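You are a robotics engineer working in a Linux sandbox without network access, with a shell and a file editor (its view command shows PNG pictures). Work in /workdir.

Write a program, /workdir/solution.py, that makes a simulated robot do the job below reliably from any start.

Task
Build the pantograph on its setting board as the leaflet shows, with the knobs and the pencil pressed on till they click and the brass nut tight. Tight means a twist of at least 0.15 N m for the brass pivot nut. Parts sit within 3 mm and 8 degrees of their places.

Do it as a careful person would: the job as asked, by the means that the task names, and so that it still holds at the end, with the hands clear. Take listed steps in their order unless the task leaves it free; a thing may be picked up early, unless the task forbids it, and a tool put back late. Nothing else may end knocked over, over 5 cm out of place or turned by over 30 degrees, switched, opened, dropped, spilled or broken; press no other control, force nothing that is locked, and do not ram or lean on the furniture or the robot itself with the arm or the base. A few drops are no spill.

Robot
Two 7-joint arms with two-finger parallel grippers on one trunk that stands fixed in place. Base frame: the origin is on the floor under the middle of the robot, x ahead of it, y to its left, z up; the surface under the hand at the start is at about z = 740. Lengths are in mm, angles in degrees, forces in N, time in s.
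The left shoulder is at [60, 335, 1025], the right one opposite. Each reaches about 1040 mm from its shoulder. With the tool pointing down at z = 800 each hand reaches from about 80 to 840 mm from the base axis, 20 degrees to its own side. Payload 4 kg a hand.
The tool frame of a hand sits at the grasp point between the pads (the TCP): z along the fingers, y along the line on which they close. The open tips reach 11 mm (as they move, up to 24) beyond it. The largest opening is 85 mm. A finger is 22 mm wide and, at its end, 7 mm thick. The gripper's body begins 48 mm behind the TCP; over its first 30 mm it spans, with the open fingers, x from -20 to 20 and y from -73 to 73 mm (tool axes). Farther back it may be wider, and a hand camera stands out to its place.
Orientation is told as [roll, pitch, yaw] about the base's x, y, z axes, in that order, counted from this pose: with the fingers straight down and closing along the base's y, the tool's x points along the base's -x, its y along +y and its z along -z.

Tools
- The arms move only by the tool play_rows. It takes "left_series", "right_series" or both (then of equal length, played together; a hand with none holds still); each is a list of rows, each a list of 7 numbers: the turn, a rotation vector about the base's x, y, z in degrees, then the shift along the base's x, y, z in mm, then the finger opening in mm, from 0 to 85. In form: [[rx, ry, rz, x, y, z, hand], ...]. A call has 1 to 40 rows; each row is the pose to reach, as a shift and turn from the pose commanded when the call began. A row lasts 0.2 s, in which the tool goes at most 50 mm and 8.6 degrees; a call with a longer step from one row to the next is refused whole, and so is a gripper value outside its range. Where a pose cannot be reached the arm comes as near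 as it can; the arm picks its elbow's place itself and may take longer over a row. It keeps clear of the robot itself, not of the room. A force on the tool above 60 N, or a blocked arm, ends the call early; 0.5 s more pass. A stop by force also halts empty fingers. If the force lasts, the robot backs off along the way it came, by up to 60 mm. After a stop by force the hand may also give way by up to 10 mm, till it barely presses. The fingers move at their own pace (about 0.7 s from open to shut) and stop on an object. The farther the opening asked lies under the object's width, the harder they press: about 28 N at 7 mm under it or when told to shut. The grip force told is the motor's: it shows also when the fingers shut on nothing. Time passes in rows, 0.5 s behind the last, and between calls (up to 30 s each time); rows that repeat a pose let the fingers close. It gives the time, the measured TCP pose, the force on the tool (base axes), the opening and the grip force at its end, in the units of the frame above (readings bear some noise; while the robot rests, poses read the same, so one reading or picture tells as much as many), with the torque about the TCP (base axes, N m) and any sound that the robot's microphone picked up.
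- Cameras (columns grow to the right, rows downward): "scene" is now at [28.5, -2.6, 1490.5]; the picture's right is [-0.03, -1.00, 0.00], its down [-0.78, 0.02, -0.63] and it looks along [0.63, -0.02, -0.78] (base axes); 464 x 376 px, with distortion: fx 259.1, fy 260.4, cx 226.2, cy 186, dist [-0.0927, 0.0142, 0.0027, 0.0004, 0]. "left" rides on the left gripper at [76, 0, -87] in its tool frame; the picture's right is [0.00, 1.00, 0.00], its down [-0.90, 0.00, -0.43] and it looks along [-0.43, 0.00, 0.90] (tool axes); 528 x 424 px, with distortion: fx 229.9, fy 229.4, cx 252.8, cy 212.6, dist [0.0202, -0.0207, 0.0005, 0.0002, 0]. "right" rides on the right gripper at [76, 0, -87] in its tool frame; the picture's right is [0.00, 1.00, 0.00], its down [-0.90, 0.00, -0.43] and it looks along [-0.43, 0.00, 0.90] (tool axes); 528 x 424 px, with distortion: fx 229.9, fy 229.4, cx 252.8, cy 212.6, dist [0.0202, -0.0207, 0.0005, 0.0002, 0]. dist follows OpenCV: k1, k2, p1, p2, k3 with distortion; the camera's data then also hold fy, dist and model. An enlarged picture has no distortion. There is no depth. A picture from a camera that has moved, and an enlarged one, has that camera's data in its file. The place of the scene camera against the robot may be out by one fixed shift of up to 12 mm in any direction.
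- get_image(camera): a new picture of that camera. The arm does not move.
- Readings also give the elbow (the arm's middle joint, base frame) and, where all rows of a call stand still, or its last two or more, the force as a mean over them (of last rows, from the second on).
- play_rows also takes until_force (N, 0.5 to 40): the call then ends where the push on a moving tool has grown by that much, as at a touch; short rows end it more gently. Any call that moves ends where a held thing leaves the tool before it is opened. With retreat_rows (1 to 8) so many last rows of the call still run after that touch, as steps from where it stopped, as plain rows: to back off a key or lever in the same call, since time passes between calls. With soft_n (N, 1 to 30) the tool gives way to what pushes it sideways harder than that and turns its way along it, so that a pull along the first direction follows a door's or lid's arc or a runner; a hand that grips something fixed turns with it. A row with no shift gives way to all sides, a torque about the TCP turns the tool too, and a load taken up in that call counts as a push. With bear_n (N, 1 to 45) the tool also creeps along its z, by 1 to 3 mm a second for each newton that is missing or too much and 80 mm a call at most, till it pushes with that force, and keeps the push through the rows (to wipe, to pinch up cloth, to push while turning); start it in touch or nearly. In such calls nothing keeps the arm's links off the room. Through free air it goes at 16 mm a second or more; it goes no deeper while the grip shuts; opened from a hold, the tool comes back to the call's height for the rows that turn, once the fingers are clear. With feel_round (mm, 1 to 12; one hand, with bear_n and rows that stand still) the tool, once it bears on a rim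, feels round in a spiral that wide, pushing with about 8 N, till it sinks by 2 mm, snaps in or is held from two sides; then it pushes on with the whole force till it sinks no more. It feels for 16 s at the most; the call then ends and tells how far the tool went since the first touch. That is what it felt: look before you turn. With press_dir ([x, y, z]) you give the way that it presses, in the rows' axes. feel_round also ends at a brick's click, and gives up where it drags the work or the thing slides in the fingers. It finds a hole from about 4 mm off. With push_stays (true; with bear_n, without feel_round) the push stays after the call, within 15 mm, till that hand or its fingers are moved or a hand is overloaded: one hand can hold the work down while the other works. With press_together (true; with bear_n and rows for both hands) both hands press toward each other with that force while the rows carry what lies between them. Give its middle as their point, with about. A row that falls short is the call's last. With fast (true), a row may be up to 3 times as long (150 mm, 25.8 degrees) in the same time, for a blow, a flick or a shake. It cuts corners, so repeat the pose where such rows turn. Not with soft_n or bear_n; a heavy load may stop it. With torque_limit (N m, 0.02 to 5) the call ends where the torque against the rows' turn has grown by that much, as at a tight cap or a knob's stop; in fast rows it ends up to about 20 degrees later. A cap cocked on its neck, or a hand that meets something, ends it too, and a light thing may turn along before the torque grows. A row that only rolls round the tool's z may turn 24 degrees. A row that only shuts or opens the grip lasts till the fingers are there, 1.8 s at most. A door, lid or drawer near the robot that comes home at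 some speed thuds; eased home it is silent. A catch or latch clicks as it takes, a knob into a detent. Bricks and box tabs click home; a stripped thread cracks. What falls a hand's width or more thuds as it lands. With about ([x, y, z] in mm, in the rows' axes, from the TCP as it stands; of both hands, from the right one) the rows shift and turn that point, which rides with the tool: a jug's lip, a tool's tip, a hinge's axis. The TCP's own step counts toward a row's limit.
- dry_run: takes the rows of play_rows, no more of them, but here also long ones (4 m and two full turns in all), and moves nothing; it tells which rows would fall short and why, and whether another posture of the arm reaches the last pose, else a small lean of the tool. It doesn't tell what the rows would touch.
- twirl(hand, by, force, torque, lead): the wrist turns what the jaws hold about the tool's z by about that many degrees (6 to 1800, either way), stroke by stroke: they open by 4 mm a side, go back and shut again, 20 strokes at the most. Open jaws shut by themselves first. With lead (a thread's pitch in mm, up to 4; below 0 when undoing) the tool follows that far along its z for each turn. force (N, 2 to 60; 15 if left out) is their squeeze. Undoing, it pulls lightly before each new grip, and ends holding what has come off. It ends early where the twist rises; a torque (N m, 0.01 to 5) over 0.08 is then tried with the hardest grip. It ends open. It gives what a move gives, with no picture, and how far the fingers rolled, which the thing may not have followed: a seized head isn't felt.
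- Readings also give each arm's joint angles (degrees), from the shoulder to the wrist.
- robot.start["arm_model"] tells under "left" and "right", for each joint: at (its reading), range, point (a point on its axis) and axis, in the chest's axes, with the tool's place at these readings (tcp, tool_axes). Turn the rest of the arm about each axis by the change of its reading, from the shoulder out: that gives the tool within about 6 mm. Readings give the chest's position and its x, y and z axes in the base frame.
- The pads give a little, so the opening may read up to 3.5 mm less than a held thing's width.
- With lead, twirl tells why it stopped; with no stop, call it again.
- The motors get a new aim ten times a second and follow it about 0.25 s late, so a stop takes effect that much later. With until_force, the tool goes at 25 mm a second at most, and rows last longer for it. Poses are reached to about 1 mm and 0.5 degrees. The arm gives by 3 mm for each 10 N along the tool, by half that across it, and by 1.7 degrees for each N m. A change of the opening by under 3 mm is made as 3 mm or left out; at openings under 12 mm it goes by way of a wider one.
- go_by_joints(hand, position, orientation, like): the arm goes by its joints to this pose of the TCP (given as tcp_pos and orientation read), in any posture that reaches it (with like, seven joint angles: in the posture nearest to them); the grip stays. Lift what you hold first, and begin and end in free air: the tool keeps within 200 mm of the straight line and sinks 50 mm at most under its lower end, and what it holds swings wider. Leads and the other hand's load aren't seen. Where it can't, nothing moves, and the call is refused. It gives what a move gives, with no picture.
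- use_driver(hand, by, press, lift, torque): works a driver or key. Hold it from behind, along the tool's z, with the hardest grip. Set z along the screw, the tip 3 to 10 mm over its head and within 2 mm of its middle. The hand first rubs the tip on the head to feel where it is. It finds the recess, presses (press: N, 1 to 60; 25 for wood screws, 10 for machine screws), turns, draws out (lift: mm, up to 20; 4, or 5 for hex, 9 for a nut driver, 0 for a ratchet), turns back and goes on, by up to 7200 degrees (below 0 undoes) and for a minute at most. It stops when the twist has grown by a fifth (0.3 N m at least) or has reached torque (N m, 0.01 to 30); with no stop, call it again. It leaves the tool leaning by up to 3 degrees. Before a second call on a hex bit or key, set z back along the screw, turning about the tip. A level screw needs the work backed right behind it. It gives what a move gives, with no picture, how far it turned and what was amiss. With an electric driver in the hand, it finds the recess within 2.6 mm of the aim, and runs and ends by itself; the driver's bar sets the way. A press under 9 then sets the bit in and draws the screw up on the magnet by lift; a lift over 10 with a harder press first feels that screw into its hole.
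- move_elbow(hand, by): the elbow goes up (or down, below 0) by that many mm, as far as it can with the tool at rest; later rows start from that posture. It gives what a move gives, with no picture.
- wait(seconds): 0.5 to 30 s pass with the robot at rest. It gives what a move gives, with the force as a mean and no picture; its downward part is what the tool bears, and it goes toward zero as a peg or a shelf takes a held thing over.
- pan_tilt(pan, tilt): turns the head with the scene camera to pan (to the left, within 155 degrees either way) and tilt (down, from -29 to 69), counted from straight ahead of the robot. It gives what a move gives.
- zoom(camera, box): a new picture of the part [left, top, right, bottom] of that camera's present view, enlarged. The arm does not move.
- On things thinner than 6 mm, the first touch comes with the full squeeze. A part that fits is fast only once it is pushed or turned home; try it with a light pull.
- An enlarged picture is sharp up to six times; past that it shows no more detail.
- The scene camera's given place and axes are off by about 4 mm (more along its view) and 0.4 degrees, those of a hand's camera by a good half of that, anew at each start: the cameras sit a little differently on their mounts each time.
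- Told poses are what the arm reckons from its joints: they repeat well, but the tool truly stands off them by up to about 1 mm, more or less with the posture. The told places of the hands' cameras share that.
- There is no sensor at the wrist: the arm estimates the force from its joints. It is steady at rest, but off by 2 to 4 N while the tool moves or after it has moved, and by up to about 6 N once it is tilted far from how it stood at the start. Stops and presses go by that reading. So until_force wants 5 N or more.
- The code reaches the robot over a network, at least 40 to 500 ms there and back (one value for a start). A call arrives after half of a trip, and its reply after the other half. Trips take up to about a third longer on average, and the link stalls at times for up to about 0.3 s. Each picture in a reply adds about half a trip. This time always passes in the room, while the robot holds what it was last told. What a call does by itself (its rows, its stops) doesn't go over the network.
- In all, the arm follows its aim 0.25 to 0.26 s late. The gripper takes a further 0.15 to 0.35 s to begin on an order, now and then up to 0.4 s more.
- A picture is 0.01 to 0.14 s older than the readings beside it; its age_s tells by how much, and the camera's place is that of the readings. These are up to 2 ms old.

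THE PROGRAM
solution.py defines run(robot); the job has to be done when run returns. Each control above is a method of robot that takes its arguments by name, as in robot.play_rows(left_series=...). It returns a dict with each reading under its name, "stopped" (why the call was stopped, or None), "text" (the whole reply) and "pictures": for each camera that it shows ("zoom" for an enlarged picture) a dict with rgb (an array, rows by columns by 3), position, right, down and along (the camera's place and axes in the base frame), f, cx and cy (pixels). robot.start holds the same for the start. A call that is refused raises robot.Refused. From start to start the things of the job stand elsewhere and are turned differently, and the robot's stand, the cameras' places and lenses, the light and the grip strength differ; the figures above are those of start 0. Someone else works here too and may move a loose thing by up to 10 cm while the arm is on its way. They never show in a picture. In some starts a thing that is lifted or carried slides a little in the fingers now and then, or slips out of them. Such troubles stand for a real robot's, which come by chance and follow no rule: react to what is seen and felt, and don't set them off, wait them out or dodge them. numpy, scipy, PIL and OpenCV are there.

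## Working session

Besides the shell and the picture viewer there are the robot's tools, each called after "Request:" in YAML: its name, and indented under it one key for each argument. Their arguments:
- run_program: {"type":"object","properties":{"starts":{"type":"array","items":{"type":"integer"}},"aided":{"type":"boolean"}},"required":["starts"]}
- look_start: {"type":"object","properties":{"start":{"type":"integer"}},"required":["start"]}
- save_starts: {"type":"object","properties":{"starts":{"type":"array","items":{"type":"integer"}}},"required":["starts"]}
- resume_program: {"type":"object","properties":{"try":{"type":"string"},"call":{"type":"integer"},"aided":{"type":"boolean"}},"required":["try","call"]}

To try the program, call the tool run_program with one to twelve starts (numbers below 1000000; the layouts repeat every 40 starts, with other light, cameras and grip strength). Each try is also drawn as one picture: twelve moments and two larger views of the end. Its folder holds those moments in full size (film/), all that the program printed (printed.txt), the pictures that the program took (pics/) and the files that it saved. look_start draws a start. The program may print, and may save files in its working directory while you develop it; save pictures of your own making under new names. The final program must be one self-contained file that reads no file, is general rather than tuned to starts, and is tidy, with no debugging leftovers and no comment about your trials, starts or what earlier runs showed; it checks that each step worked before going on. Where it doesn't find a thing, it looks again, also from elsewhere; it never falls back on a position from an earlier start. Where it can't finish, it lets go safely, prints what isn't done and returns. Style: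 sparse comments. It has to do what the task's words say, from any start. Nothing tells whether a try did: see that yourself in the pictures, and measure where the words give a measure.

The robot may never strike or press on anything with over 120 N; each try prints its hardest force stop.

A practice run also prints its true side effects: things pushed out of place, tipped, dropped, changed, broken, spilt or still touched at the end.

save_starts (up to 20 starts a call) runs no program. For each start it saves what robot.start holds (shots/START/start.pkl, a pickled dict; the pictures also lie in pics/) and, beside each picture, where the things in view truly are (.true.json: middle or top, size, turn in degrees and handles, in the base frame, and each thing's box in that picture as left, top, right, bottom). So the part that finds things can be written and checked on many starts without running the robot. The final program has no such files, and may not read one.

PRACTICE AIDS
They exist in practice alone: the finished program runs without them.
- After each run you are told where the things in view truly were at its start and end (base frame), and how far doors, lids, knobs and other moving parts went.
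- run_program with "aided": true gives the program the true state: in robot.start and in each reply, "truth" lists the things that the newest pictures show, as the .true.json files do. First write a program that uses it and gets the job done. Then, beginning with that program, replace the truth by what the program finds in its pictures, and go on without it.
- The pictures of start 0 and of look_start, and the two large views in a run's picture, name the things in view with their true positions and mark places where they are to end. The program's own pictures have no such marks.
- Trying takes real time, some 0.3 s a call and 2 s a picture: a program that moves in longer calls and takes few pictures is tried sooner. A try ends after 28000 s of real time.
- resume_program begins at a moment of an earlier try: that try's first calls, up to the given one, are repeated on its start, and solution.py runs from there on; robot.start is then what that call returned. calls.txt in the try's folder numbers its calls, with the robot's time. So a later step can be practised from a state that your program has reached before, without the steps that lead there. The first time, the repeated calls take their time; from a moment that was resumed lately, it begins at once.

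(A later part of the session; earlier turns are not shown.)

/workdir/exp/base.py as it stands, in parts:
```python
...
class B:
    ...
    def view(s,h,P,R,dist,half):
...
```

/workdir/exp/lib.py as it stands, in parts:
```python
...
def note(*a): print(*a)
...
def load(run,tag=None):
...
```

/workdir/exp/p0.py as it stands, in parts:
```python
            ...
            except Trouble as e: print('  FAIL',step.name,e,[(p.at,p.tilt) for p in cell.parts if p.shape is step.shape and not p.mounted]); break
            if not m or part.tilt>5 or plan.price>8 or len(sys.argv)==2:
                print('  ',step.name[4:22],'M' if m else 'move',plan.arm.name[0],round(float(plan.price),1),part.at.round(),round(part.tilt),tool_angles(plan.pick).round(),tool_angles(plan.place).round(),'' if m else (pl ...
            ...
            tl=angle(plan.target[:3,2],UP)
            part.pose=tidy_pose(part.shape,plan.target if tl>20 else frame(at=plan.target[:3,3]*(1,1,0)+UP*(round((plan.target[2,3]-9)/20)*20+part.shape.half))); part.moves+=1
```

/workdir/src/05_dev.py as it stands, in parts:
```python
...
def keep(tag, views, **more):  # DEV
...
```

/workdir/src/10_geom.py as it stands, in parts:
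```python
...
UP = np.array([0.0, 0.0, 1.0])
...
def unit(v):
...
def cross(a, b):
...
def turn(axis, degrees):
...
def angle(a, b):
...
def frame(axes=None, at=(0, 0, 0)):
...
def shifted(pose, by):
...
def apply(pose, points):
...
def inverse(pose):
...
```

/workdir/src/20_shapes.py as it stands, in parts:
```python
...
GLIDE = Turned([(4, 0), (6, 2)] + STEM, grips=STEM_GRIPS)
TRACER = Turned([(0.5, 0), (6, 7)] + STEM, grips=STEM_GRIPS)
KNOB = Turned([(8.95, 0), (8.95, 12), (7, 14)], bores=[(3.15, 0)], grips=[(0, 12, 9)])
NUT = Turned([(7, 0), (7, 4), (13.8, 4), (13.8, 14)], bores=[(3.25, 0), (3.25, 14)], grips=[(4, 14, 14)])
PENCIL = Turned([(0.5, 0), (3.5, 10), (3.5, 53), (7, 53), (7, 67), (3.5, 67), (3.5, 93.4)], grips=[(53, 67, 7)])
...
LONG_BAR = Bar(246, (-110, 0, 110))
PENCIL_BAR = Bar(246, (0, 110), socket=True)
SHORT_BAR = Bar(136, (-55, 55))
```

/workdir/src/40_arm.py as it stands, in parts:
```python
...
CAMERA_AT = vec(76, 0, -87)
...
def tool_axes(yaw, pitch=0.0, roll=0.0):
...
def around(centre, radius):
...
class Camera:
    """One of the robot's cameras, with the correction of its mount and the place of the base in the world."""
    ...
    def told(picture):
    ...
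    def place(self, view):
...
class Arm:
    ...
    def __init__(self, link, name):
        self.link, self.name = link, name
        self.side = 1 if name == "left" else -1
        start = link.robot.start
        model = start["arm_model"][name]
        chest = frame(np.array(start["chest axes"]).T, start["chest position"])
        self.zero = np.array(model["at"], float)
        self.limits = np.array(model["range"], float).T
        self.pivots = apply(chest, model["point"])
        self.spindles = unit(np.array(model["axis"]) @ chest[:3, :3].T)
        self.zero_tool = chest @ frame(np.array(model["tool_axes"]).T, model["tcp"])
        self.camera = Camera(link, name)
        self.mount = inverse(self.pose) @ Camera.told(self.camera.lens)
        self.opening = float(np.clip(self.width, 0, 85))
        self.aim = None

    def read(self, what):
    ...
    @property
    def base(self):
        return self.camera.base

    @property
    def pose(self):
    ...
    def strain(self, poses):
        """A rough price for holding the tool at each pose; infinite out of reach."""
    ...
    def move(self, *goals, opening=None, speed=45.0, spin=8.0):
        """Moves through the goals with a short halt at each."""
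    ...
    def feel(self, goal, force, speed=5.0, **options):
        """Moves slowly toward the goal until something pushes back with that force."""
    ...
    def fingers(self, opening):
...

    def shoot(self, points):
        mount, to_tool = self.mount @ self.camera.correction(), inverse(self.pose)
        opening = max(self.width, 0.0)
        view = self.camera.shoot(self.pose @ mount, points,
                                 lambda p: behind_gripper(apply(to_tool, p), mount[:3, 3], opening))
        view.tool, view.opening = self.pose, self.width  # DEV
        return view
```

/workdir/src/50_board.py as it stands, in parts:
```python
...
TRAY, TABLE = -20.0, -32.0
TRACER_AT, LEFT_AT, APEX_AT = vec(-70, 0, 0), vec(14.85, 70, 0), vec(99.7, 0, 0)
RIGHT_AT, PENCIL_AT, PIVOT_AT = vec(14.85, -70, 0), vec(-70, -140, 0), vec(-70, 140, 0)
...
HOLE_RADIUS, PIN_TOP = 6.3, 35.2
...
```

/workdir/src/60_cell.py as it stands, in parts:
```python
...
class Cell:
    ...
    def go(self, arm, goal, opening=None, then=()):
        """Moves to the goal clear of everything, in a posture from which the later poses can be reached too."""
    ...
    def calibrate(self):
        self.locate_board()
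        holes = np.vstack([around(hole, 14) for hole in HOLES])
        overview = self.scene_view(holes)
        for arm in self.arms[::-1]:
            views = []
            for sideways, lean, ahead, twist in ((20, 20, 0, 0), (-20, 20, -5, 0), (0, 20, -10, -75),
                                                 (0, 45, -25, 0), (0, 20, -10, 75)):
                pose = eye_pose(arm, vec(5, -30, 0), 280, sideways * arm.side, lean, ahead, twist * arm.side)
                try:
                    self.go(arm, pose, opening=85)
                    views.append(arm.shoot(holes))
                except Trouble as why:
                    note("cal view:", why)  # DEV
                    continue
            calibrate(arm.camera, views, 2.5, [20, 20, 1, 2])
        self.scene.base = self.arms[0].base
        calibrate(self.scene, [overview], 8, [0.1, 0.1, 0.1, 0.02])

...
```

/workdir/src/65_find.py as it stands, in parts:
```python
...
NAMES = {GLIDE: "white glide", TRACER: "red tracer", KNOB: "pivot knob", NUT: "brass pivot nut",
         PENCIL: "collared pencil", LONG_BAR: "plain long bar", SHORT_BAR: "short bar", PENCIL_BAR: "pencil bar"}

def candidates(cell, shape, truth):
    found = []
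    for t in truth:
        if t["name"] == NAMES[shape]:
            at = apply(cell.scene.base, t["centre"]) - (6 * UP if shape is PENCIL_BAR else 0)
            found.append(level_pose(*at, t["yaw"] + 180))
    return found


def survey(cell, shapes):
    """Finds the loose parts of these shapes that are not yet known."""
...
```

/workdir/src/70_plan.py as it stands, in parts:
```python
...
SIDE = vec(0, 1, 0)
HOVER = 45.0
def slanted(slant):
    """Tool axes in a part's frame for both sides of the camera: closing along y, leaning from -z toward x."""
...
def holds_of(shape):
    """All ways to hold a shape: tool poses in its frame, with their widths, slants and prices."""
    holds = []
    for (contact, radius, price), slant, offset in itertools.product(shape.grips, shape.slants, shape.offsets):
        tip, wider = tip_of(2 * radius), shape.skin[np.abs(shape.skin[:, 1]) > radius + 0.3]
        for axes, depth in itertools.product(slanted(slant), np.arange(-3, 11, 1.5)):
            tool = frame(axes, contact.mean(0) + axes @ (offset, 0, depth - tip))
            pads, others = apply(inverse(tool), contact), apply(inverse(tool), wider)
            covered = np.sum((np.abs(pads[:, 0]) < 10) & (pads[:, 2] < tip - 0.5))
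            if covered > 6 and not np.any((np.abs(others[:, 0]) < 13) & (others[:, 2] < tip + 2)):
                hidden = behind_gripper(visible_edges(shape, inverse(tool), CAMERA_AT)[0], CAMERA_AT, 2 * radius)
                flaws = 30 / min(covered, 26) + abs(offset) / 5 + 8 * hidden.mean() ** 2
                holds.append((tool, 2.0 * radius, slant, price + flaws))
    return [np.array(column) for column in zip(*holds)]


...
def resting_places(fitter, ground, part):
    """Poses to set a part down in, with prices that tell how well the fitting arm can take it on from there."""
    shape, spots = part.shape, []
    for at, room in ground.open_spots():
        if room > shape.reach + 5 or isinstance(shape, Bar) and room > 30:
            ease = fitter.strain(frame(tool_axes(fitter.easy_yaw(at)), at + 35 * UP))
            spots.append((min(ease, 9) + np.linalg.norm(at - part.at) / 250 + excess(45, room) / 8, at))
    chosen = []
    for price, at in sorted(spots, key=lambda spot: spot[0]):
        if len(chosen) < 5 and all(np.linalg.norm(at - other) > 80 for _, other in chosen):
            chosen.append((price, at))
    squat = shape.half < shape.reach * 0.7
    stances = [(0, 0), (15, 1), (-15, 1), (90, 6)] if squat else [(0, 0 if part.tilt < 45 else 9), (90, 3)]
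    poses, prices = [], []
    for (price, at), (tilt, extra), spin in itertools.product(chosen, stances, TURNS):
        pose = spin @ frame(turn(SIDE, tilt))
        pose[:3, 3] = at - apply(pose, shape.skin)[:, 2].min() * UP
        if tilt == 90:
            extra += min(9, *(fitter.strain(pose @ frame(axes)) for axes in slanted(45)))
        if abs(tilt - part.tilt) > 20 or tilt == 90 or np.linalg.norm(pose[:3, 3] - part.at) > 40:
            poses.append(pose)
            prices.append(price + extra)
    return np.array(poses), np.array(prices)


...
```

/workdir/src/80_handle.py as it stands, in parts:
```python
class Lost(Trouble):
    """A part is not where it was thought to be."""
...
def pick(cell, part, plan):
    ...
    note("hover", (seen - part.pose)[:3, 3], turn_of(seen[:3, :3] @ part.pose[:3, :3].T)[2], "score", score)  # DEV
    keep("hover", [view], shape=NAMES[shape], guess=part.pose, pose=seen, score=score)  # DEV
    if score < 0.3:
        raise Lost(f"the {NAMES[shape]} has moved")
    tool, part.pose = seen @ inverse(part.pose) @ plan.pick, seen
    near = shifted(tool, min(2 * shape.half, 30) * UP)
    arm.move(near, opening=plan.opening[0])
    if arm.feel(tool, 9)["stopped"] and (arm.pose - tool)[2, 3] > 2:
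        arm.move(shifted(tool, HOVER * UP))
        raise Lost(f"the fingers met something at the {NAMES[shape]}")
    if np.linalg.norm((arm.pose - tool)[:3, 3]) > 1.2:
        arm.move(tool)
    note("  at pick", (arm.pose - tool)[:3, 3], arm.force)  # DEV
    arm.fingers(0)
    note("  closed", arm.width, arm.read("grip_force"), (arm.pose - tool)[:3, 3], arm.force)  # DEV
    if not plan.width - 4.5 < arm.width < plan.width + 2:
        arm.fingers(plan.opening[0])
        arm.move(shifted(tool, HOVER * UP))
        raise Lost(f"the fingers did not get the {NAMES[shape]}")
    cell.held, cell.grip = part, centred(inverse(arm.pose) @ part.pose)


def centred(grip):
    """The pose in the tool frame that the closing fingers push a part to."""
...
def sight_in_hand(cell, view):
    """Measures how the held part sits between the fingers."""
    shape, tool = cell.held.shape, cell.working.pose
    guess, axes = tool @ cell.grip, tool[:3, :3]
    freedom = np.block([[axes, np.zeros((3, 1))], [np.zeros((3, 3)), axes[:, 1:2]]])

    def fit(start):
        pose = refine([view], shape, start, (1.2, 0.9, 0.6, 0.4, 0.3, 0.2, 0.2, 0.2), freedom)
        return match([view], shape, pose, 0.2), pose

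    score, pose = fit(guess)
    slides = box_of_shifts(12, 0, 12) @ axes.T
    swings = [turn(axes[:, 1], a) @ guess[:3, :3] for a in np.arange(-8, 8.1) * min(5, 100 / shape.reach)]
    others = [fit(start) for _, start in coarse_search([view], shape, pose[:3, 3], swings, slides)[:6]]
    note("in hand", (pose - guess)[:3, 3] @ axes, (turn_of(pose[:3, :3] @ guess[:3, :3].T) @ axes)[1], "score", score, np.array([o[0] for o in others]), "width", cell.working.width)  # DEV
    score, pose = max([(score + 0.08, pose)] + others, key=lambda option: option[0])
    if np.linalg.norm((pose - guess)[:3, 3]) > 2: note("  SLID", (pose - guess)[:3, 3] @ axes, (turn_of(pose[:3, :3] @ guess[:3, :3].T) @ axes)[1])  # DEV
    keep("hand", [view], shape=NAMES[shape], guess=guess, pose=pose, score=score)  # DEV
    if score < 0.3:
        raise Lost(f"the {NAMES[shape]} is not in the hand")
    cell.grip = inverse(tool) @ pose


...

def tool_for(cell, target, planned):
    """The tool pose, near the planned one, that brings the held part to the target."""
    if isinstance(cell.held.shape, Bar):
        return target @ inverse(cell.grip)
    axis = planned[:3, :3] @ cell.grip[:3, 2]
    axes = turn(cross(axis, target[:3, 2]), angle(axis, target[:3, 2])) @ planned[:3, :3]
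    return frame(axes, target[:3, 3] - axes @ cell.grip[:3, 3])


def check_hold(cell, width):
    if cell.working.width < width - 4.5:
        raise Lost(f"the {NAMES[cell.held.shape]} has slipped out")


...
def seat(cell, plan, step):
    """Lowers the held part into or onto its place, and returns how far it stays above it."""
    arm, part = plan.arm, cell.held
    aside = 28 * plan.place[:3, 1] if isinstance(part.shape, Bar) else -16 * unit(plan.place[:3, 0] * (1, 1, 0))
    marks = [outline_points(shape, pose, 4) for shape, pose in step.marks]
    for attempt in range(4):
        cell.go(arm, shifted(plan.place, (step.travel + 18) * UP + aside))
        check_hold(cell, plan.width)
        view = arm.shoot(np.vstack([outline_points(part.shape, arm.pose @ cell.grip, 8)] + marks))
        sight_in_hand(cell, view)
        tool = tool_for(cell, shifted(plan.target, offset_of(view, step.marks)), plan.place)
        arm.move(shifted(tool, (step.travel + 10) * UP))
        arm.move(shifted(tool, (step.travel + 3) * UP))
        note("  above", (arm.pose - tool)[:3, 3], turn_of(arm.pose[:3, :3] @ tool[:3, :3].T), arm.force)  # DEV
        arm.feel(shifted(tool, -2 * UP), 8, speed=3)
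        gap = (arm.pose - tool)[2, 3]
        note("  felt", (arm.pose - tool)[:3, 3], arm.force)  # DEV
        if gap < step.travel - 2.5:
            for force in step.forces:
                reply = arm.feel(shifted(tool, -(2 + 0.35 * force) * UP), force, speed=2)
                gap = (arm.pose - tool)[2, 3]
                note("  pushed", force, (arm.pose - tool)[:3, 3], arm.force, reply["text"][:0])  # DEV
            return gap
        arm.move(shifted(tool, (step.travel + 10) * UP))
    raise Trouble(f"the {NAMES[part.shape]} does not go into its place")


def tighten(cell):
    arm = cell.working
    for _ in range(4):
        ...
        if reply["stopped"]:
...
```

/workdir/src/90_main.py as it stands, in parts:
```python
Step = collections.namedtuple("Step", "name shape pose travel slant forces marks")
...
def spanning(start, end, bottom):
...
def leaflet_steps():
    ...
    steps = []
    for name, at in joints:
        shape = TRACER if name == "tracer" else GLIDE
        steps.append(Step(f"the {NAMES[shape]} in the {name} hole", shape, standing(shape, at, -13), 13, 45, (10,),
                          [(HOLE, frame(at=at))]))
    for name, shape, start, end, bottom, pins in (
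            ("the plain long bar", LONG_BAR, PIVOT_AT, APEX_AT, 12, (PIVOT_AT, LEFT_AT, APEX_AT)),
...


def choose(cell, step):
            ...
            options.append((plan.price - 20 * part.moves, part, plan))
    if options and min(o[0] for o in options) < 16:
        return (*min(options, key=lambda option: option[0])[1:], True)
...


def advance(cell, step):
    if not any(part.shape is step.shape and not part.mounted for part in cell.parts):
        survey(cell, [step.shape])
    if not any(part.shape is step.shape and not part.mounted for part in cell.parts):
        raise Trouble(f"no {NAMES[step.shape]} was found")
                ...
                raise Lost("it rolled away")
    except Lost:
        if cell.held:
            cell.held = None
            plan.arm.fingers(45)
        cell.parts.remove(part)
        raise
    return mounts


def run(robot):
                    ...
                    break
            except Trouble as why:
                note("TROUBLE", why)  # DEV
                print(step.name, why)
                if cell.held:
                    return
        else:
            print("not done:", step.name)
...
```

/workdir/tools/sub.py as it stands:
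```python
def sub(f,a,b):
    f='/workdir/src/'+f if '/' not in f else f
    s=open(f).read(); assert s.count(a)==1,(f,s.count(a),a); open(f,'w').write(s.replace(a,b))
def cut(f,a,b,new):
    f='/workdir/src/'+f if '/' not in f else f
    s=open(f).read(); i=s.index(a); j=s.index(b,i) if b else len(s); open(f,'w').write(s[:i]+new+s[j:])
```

```bash
cd /workdir; python3 - <<'E'
exec(open('/workdir/exp/lib.py').read())
o=[]
for s in range(24):
    st=pickle.load(open(f'shots/{s}/start.pkl','rb'))
    for n in ('left','right'):
        r,p,y=st[n+'_orientation']; T=frame(tool_axes(y,p,r),st[n+'_tcp_pos']); M=inverse(T)@Camera.told(st['pictures'][n]); o.append(np.r_[M[:3,3],M[:3,2],M[:3,0]])
o=np.array(o); print(o.mean(0).round(3).tolist(),o.std(0).round(3).tolist())
E
python3 - <<'E'
exec(open('/workdir/tools/sub.py').read())
A='40_arm.py'
sub(A,'''    def base(self):
        return self.camera.base
''','''    def base(self):
        return self.camera.base @ frame(at=self.offset)
''')
sub(A,'''        self.camera = Camera(link, name)
''','''        self.camera, self.offset = Camera(link, name), np.zeros(3)
''')
sub(A,'''    def shoot(self, points):
        mount''','''    def offset_in(self, view):
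        """How far the tool's place as the camera tells it lies from the arm's own reading."""
        return apply(view.told @ inverse(frame(self.mount[:3, :3], CAMERA_AT)), np.zeros(3)) - self.read("tcp_pos")

    def shoot(self, points):
        mount''')
sub(A,'''        self.mount = inverse(self.pose) @ Camera.told(self.camera.lens)
''','''        self.mount = frame((inverse(self.pose) @ Camera.told(self.camera.lens))[:3, :3], CAMERA_AT)
''')
sub(A,"return apply(view.told @ inverse(frame(self.mount[:3, :3], CAMERA_AT)), np.zeros(3)) - self.read(\"tcp_pos\")","return (view.told @ inverse(self.mount))[:3, 3] - self.read(\"tcp_pos\")")
C='60_cell.py'
sub(C,"around(hole, 14) for hole","around(hole, 30) for hole")
sub(C,'''            views = []
            for sideways, lean, ahead, twist''','''            views, offsets = [], []
            for sideways, lean, ahead, twist''')
sub(C,'''                    views.append(arm.shoot(holes))
''','''                    views.append(arm.shoot(holes))
                    offsets.append(arm.offset_in(views[-1]))
''')
sub(C,'''            calibrate(arm.camera, views, 2.5, [20, 20, 1, 2])
''','''            calibrate(arm.camera, views, 2.5, [20, 20, 1.5, 2])
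            arm.offset, arm.aim = np.mean(offsets, 0), None
            note("  offset", arm.offset, np.std(offsets, 0), "board", inverse(arm.base)[:3, 3])  # DEV
            keep("cal", views)  # DEV
''')
sub(C,"self.scene.base = self.arms[0].base","self.scene.base = self.arms[0].camera.base")
P='70_plan.py'
sub(P,'''            covered = np.sum((np.abs(pads[:, 0]) < 10) & (pads[:, 2] < tip - 0.5))
            if covered > 6 and''','''            covered = np.clip(np.minimum(11 - np.abs(pads[:, 0]), tip - pads[:, 2]) / 4, 0, 1).sum()
            if covered > 7 and''')
sub(P,"flaws = 30 / min(covered, 26)","flaws = 45 / min(covered, 24)")
sub(P,'''    stances = [(0, 0), (15, 1), (-15, 1), (90, 6)] if squat else [(0, 0 if part.tilt < 45 else 9), (90, 3)]
''','''    stances = [(0, 0), (15, 0.5), (28, 1.2), (90, 6), (104, 7)] if squat else [(0, 9 * (part.tilt > 45)), (90, 3)]
''')
sub(P,'''        pose = spin @ frame(turn(SIDE, tilt))
        pose[:3, 3] = at - apply(pose, shape.skin)[:, 2].min() * UP
        if tilt == 90:
''','''        pose = spin @ frame(turn(SIDE, tilt))
        pose[:3, 3] = at - apply(pose, shape.skin)[:, 2].min() * UP
        if tilt >= 90:
''')
sub(P,'''        if abs(tilt - part.tilt) > 20 or tilt == 90 or np.linalg.norm(pose[:3, 3] - part.at) > 40:
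            poses.append(pose)
            prices.append(price + extra)
''','''        if part.tilt > 45 or np.linalg.norm(pose[:3, 3] - part.at) > 40:
            poses += [pose, shifted(pose, 3 * UP)]
            prices += [price + extra, price + extra + 1.2]
''')
H='80_handle.py'
cut(H,'def tool_for','def check_hold','''def tool_for(cell, target, planned):
    """The tool pose, near the planned one, that brings the held part to the target."""
    if isinstance(cell.held.shape, Bar):
        return min(target @ cell.held.shape.spins @ inverse(cell.grip), key=lambda t: angle(t[:3, 0], planned[:3, 0]))
    axis = planned[:3, :3] @ cell.grip[:3, 2]
    axes = turn(cross(axis, target[:3, 2]), angle(axis, target[:3, 2])) @ planned[:3, :3]
    return frame(axes, target[:3, 3] - axes @ cell.grip[:3, 3])


''')
sub(H,'''    aside = 28 * plan.place[:3, 1] if isinstance(part.shape, Bar) else -16 * unit(plan.place[:3, 0] * (1, 1, 0))
''','''    aside = -16 * unit(plan.place[:3, 0] * (1, 1, 0)) * bool(step.marks)
''')
sub(H,'''    freedom = np.block([[axes, np.zeros((3, 1))], [np.zeros((3, 3)), axes[:, 1:2]]])
''','''    turns = axes[:, 1:] if isinstance(shape, Bar) else axes[:, 1:2]
    freedom = np.block([[axes, np.zeros(turns.shape)], [np.zeros((3, 3)), turns]])
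''')
M='90_main.py'
cut(M,"    for name, shape, start, end, bottom, pins","    for name, at in joints:\n        steps.append(Step(f\"the knob",'''    for name, shape, start, end, bottom in (("the plain long bar", LONG_BAR, PIVOT_AT, APEX_AT, 12),
                                            ("the lower short bar", SHORT_BAR, TRACER_AT, RIGHT_AT, 12),
                                            ("the upper short bar", SHORT_BAR, TRACER_AT, LEFT_AT, 20),
                                            ("the pencil bar", PENCIL_BAR, PENCIL_AT, APEX_AT, 20)):
        steps.append(Step(name, shape, spanning(start, end, bottom), PIN_TOP - bottom, 30, (10,), []))
''')
sub(M,"min(o[0] for o in options) < 16","min(o[0] for o in options) < 17")
sub('/workdir/exp/p0.py','plan.price>8','plan.price>10')
sub('/workdir/exp/p0.py','if tl>20','if tl>45')
E
tools/build.sh dev; python3 exp/p0.py 1 2 11 15 | cut -c1-190 | sed -E 's/ +/ /g; s/array//'
```

```text
[75.732, 0.185, -87.723, -0.431, 0.0, 0.903, 0.0, 1.0, -0.0] [0.731, 0.807, 0.333, 0.001, 0.001, 0.001, 0.001, 0.0, 0.001]
1445 solution.py
start 1 [645.0, 40.0, 776.0]
 white glide in the move l 10.6 [187. 382. -21.] 90 [ 15. 0. -89.] [ 0. 0. 150.] (([-50., 80., 11.]), 90) 6.0 0.6s
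 white glide in the M l 13.6 [-50. 80. 11.] 90 [ 0. 45. 150.] [ -0. -45. 30.] 6.0 0.2s
 FAIL the brass nut the brass pivot nut cannot be taken [(([ 140., -356., -22.]), np.float64(32.0))]
start 2 [645.0, -10.0, 776.0]
 white glide in the M l 10.3 [ 28. 476. -21.] 90 [ 0. 45. 175.] [ -0. -45. 30.] 6.0 0.1s
 knob on the tracer move r 18.5 [ -61. -466. -25.] 180 [ 0. 45. -180.] [ 0. -31. -150.] (([-100., -340., -7.]), 104) 18.0 0.9s
 knob on the tracer move r 9.5 [-100. -340. -7.] 104 [ 0. 44. -150.] [ 0. -32. -150.] (([-100., -340., -7.]), 28) 18.0 0.9s
 brass nut move r 14.0 [-170. -435. -19.] 90 [-15. 0. 170.] [ 0. 62. 180.] (([-80., -70., 9.]), 28) 28.0 0.8s
start 11 [595.0, -60.0, 776.0]
 white glide in the move l 12.0 [-189. 312. -19.] 77 [ 0. 2. 49.] [ 0. 15. 120.] (([-70., 70., 11.]), 90) 6.0 0.6s
 white glide in the M l 10.4 [-70. 70. 11.] 90 [ 0. 45. 120.] [ -0. -45. 15.] 6.0 0.1s
 red tracer in the M l 9.7 [ 19. 431. -19.] 79 [ 18. 32. 169.] [ -0. -45. 45.] 6.0 0.2s
 knob on the tracer move r 18.8 [ 16. -450. -25.] 180 [ 0. 45. -165.] [ 0. -31. -150.] (([-100., -340., -7.]), 104) 18.0 0.9s
 knob on the tracer move r 9.5 [-100. -340. -7.] 104 [ 0. 44. -150.] [ 0. -32. 180.] (([-100., -340., -7.]), 28) 18.0 0.8s
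start 15 [595.0, -10.0, 776.0]
 white glide in the M l 11.8 [-187. 318. -19.] 75 [-37. -37. 99.] [ 0. 30. 105.] 6.0 0.5s
 white glide in the move l 12.7 [ 49. 470. -21.] 90 [ 0. 0. -180.] [ 0. 0. -180.] (([-140., 320., -9.]), 90) 6.0 0.6s
 white glide in the M l 21.1 [-140. 320. -9.] 90 [ 0. 45. 0.] [ -0. -45. 30.] 6.0 0.1s
 red tracer in the M l 9.5 [ 15. 466. -21.] 90 [ 0. 45. 168.] [ 0. -45. 60.] 6.0 0.1s
 knob on the tracer move r 18.9 [-206. -379. -25.] 180 [ -0. -15. 180.] [ 0. 61. -120.] (([-130., -330., -10.]), 104) 18.0 0.9s
 knob on the tracer move r 9.6 [-130. -330. -10.] 104 [ 0. -14. -120.] [ 0. 0. -180.] (([-130., -330., -11.]), 90) 18.0 0.8s
 knob on the tracer move r 8.7 [-130. -330. -11.] 90 [ 0. 0. -180.] [ 0. 0. -180.] (([-130., -330., -11.]), 90) 18.0 0.8s
 knob on the tracer move r 8.7 [-130. -330. -11.] 90 [ 0. 0. -180.] [ 0. 0. -180.] (([-130., -330., -11.]), 90) 18.0 0.8s
 knob on the tracer move r 8.7 [-130. -330. -11.] 90 [ 0. 0. -180.] [ 0. 0. -180.] (([-130., -330., -11.]), 90) 18.0 0.8s
```

```bash
cd /workdir; python3 - <<'E'
exec(open('/workdir/tools/sub.py').read())
P='70_plan.py'
sub(P,'''            extra += min(9, *(fitter.strain(pose @ frame(axes)) for axes in slanted(45)))
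        if part.tilt > 45 or np.linalg.norm(pose[:3, 3] - part.at) > 40:
''','''            extra += min(9, fitter.strain(pose @ frame(slanted(45)[1]))) + 6 * part.moves * (part.tilt < 135)
        if angle(pose[:3, 2], part.pose[:3, 2]) > 35 or np.linalg.norm(pose[:3, 3] - part.at) > 40:
''')
sub('/workdir/exp/p0.py','plan.target if tl>45 else','plan.target@frame(turn(SIDE,90-tl)) if tl>45 else')
H='80_handle.py'
sub(H,'''def tighten(cell):''','''def give_up(cell, plan):
    """Leaves the hand empty and clear after a failed move; a part that is still held goes back where it was."""
    arm = plan.arm
    if cell.held and arm.width > plan.width - 4.5:
        try:
            cell.go(arm, shifted(plan.pick, 25 * UP))
            arm.feel(plan.pick, 6, speed=2)
        except Trouble as why:
            note("give up:", why)  # DEV
            arm.feel(shifted(arm.pose, (TABLE - arm.pose[2, 3]) * UP), 6)
    cell.held = None
    arm.fingers(max(plan.opening))
    arm.move(shifted(arm.pose, 60 * UP))


def tighten(cell):''')
sub(H,'''        arm.move(shifted(tool, HOVER * UP))
        raise Lost(f"the fingers met''','''        raise Lost(f"the fingers met''')
sub(H,'''        arm.fingers(plan.opening[0])
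        arm.move(shifted(tool, HOVER * UP))
        raise Lost(f"the fingers did''','''        raise Lost(f"the fingers did''')
M='90_main.py'
cut(M,"    except Lost:","    return mounts",'''    except Trouble as why:
        note("FAILED", why)  # DEV
        cell.parts.remove(part)
        give_up(cell, plan)
        raise
''')
sub(M,'''                if cell.held:
                    return
''','')
sub(M,'''    if not any(part.shape is step.shape and not part.mounted for part in cell.parts):
        survey(cell, [step.shape])
''','''    if sum(part.shape is step.shape for part in cell.parts) < KIT[step.shape]:
        survey(cell, [step.shape])
''')
sub('65_find.py','''

def candidates(''','''KIT = {GLIDE: 3, TRACER: 1, KNOB: 4, NUT: 1, PENCIL: 1, LONG_BAR: 1, SHORT_BAR: 2, PENCIL_BAR: 1}


def candidates(''')
sub(H,'''    cell.held, cell.grip = part, centred(inverse(arm.pose) @ part.pose)
''','''    cell.held, cell.grip = part, centred(inverse(arm.pose) @ part.pose)
    if part.tilt > 20: keep("closed", [arm.shoot(around(part.at, 35))], shape=NAMES[shape], pose=arm.pose @ cell.grip)  # DEV
''')
E
tools/build.sh dev; python3 exp/p0.py 15 | cut -c1-190 | sed -E 's/ +/ /g; s/array//'
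```

```text
1456 solution.py
start 15 [595.0, -10.0, 776.0]
 white glide in the M l 5.9 [109. 391. 4.] 0 [ 0. 15. 180.] [ 0. 15. 150.] 6.0 1.7s
 white glide in the M l 11.8 [-187. 318. -19.] 75 [-37. -37. 99.] [ 0. 30. 105.] 6.0 0.6s
 white glide in the move l 12.7 [ 49. 470. -21.] 90 [ 0. 0. -180.] [ 0. 0. -180.] (([-140., 320., -9.]), 90) 6.0 0.8s
 white glide in the M l 21.1 [-140. 320. -9.] 90 [ 0. 45. 0.] [ -0. -45. 30.] 6.0 0.1s
 red tracer in the M l 9.5 [ 15. 466. -21.] 90 [ 0. 45. 168.] [ 0. -45. 60.] 6.0 1.0s
 plain long bar M l 4.3 [-25. 225. -8.] 0 [ 0. -10. -180.] [ 0. -10. 140.] 20.0 0.8s
 lower short bar M l 2.8 [-25. 290. -8.] 0 [ 0. 0. 180.] [ 0. 0. 140.] 20.0 0.6s
 upper short bar M r 2.8 [ -25. -290. -8.] 0 [ 0. 0. 180.] [ 0. 0. -140.] 20.0 0.1s
 pencil bar M r 4.8 [ -25. -225. -8.] 0 [ 0. -10. -180.] [ 0. -10. -140.] 20.0 0.9s
 knob on the apex p M r 7.9 [ 81. -394. -13.] 0 [ 0. 15. -150.] [ 0. 15. -150.] 18.0 0.8s
 knob on the left p M r 7.0 [-130. -312. -13.] 0 [ 0. 0. -165.] [ 0. 0. -135.] 18.0 0.4s
 knob on the right M r 7.4 [ -86. -417. -13.] 0 [ 0. 0. 180.] [ 0. 0. -150.] 18.0 0.3s
 knob on the tracer move r 18.9 [-206. -379. -25.] 180 [ -0. -15. 180.] [ 0. 61. -120.] (([-130., -330., -10.]), 104) 18.0 1.1s
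 knob on the tracer move r 9.9 [-130. -330. -10.] 90 [ -0. -15. -120.] [ 0. 47. -120.] (([-130., -330., -7.]), 28) 18.0 1.1s
 knob on the tracer M r 5.6 [-130. -330. -13.] 0 [ 0. 0. 180.] [ 0. 0. -135.] 18.0 0.1s
 brass nut M r 4.3 [ -80. -374. -13.] 0 [ 0. 0. 120.] [ 0. 0. -120.] 28.0 0.7s
 pencil M r 3.2 [ 100. -300. 29.] 0 [ 0. 0. -165.] [ 0. 0. -150.] 14.0 1.0s
```

Request:
run_program:
  starts: [0,1,2]
  aided: true

```text
start 0: the program ran to its end; ended at 726 s after 331 calls; force stops 0; side effects: none; picture: runs/012_start0/film.png
truly, at the start (base frame, mm): white glide middle [704.0, 358.0, 776.0], turned -150.0 degrees; white glide middle [773.0, 310.0, 776.0], turned -28.0 degrees; red tracer middle [532.0, 371.0, 764.0], turned 73.0 degrees; white glide middle [488.0, 371.0, 764.0], turned -18.0 degrees; plain long bar middle [620.0, 165.0, 764.0], turned -180.0 degrees; short bar middle [620.0, 230.0, 764.0], turned -180.0 degrees; pencil bar middle [620.0, -285.0, 770.0], turned -180.0 degrees; short bar middle [620.0, -350.0, 764.0], turned -180.0 degrees; pivot knob middle [453.0, -373.0, 747.0], turned 131.0 degrees; pivot knob middle [538.0, -459.0, 759.0], turned -115.0 degrees; pivot knob middle [521.0, -354.0, 759.0], turned 135.0 degrees; brass pivot nut middle [495.0, -169.0, 759.0], turned 80.0 degrees; collared pencil middle [745.0, -360.0, 801.0], turned -90.0 degrees; pantograph parts board middle [620.0, -60.0, 774.0], turned -90.0 degrees; setting board middle [645.0, -60.0, 776.0], turned -90.0 degrees
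truly, at the end (base frame, mm): white glide middle [661.0, -129.0, 783.0], turned 169.0 degrees; white glide middle [746.0, -59.0, 783.0], turned -29.0 degrees; red tracer middle [576.0, -59.0, 783.0], turned 28.0 degrees; white glide middle [661.0, 11.0, 783.0], turned -47.0 degrees; plain long bar middle [660.0, 10.0, 788.0], turned 141.0 degrees; short bar middle [618.0, -24.0, 796.0], turned 39.0 degrees; pencil bar middle [660.0, -129.0, 802.0], turned -140.0 degrees; short bar middle [619.0, -94.0, 788.0], turned 141.0 degrees; pivot knob middle [576.0, -59.0, 807.0], turned 161.0 degrees; pivot knob middle [661.0, -129.0, 807.0], turned -83.0 degrees; brass pivot nut middle [575.0, 80.0, 799.0], turned 53.0 degrees; collared pencil middle [576.0, -199.0, 807.0], turned -76.0 degrees
the knob on the tracer pin the pivot knob has moved

start 1: the program ran to its end; ended at 853 s after 523 calls; force stops 0; side effects: none; picture: runs/012_start1/film.png
truly, at the start (base frame, mm): white glide middle [832.0, 422.0, 751.0], turned -89.0 degrees; white glide middle [488.0, 155.0, 776.0], turned -86.0 degrees; red tracer middle [520.0, 320.0, 776.0], turned 180.0 degrees; white glide middle [710.0, 415.0, 781.0], turned -90.0 degrees; plain long bar middle [620.0, 265.0, 764.0], turned -180.0 degrees; short bar middle [620.0, 330.0, 764.0], turned -180.0 degrees; pencil bar middle [620.0, -185.0, 770.0], turned -180.0 degrees; short bar middle [620.0, -250.0, 764.0], turned -180.0 degrees; pivot knob middle [507.0, -300.0, 759.0], turned 38.0 degrees; pivot knob middle [726.0, -376.0, 759.0], turned -43.0 degrees; pivot knob middle [647.0, -373.0, 759.0], turned 120.0 degrees; pivot knob middle [765.0, -364.0, 759.0], turned -152.0 degrees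; brass pivot nut middle [785.0, -316.0, 750.0], turned 117.0 degrees; collared pencil middle [745.0, -260.0, 801.0], turned -90.0 degrees; pantograph parts board middle [620.0, 40.0, 774.0], turned -90.0 degrees; setting board middle [645.0, 40.0, 776.0], turned -90.0 degrees
truly, at the end (base frame, mm): white glide middle [668.0, -84.0, 788.0], turned -137.0 degrees; white glide middle [647.0, 54.0, 786.0], turned -70.0 degrees; red tracer middle [574.0, -27.0, 788.0], turned 124.0 degrees; white glide middle [742.0, -2.0, 785.0], turned -117.0 degrees; plain long bar middle [647.0, 55.0, 791.0], turned 149.0 degrees; short bar middle [622.0, -55.0, 793.0], turned 149.0 degrees; pencil bar middle [669.0, -84.0, 806.0], turned -131.0 degrees; short bar middle [611.0, 14.0, 800.0], turned -132.0 degrees; pivot knob middle [669.0, -84.0, 812.0], turned 55.0 degrees; pivot knob middle [647.0, 55.0, 810.0], turned 5.0 degrees; pivot knob middle [574.0, -27.0, 812.0], turned 139.0 degrees; pivot knob middle [811.0, 25.0, 747.0], turned -51.0 degrees; brass pivot nut middle [553.0, 112.0, 808.0], turned 151.0 degrees; collared pencil middle [774.0, -304.0, 801.0], turned -77.0 degrees
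the brass nut the left arm fell short
the brass nut the brass pivot nut does not go into its place
the brass nut the brass pivot nut does not go into its place
the brass nut the brass pivot nut does not go into its place
the brass nut the brass pivot nut does not go into its place
not done: the brass nut

start 2: the program ran to its end; ended at 835 s after 428 calls; force stops 0; side effects: none; picture: runs/012_start2/film.png
truly, at the start (base frame, mm): white glide middle [783.0, 421.0, 764.0], turned -96.0 degrees; white glide middle [673.0, 466.0, 751.0], turned 175.0 degrees; red tracer middle [486.0, 120.0, 776.0], turned -150.0 degrees; white glide middle [738.0, 402.0, 776.0], turned -9.0 degrees; plain long bar middle [620.0, 215.0, 764.0], turned -180.0 degrees; short bar middle [620.0, 280.0, 764.0], turned -180.0 degrees; pencil bar middle [620.0, -235.0, 770.0], turned -180.0 degrees; short bar middle [620.0, -300.0, 764.0], turned -180.0 degrees; pivot knob middle [476.0, -111.0, 759.0], turned 17.0 degrees; pivot knob middle [490.0, -289.0, 759.0], turned -39.0 degrees; pivot knob middle [737.0, -366.0, 759.0], turned -136.0 degrees; pivot knob middle [584.0, -476.0, 747.0], turned -75.0 degrees; brass pivot nut middle [475.0, -445.0, 753.0], turned -10.0 degrees; collared pencil middle [745.0, -310.0, 801.0], turned -90.0 degrees; setting board middle [645.0, -10.0, 776.0], turned -90.0 degrees; pantograph parts board middle [620.0, -10.0, 774.0], turned -90.0 degrees
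truly, at the end (base frame, mm): white glide middle [661.0, -80.0, 783.0], turned -150.0 degrees; red tracer middle [576.0, -9.0, 783.0], turned -169.0 degrees; plain long bar middle [661.0, 61.0, 788.0], turned 141.0 degrees; short bar middle [619.0, 26.0, 796.0], turned -141.0 degrees; pencil bar middle [660.0, -80.0, 802.0], turned -140.0 degrees; short bar middle [619.0, -44.0, 788.0], turned 140.0 degrees; pivot knob middle [661.0, 60.0, 807.0], turned 46.0 degrees; pivot knob middle [746.0, -9.0, 807.0], turned -55.0 degrees; pivot knob middle [661.0, -80.0, 807.0], turned -163.0 degrees; brass pivot nut middle [576.0, 131.0, 799.0], turned 169.0 degrees; collared pencil middle [576.0, -150.0, 806.0], turned -73.0 degrees
the knob on the right pin the right arm does not reach there
```

```bash
cd /workdir; ls; ls runs | tail -12; wc -l src/*.py; cat tools/lg.sh
```

```text
__pycache__
exp
pics
runs
shots
solution.py
src
start0
tools
view
006_start4
007_start3
007_start4
008_start0
009_start0
010_start0
011_start0
011_start1
011_start2
012_start0
012_start1
012_start2
   11 src/05_dev.py
   86 src/10_geom.py
  106 src/20_shapes.py
  164 src/30_vision.py
  292 src/40_arm.py
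   76 src/50_board.py
  120 src/55_world.py
  132 src/60_cell.py
   62 src/65_find.py
  122 src/70_plan.py
  169 src/80_handle.py
  116 src/90_main.py
 1456 total
#!/bin/bash
# lg.sh run from to : compact log
awk -v a=${2:-0} -v b=${3:-99999} '$1>=a && $1<=b' /workdir/runs/$1/log.txt | sed -E 's/np.float64//g; s/ +/ /g; s/\[ /[/g; s/ \]/]/g; s/\. / /g; s/\.\]/]/g' | cut -c1-${W:-230}
```

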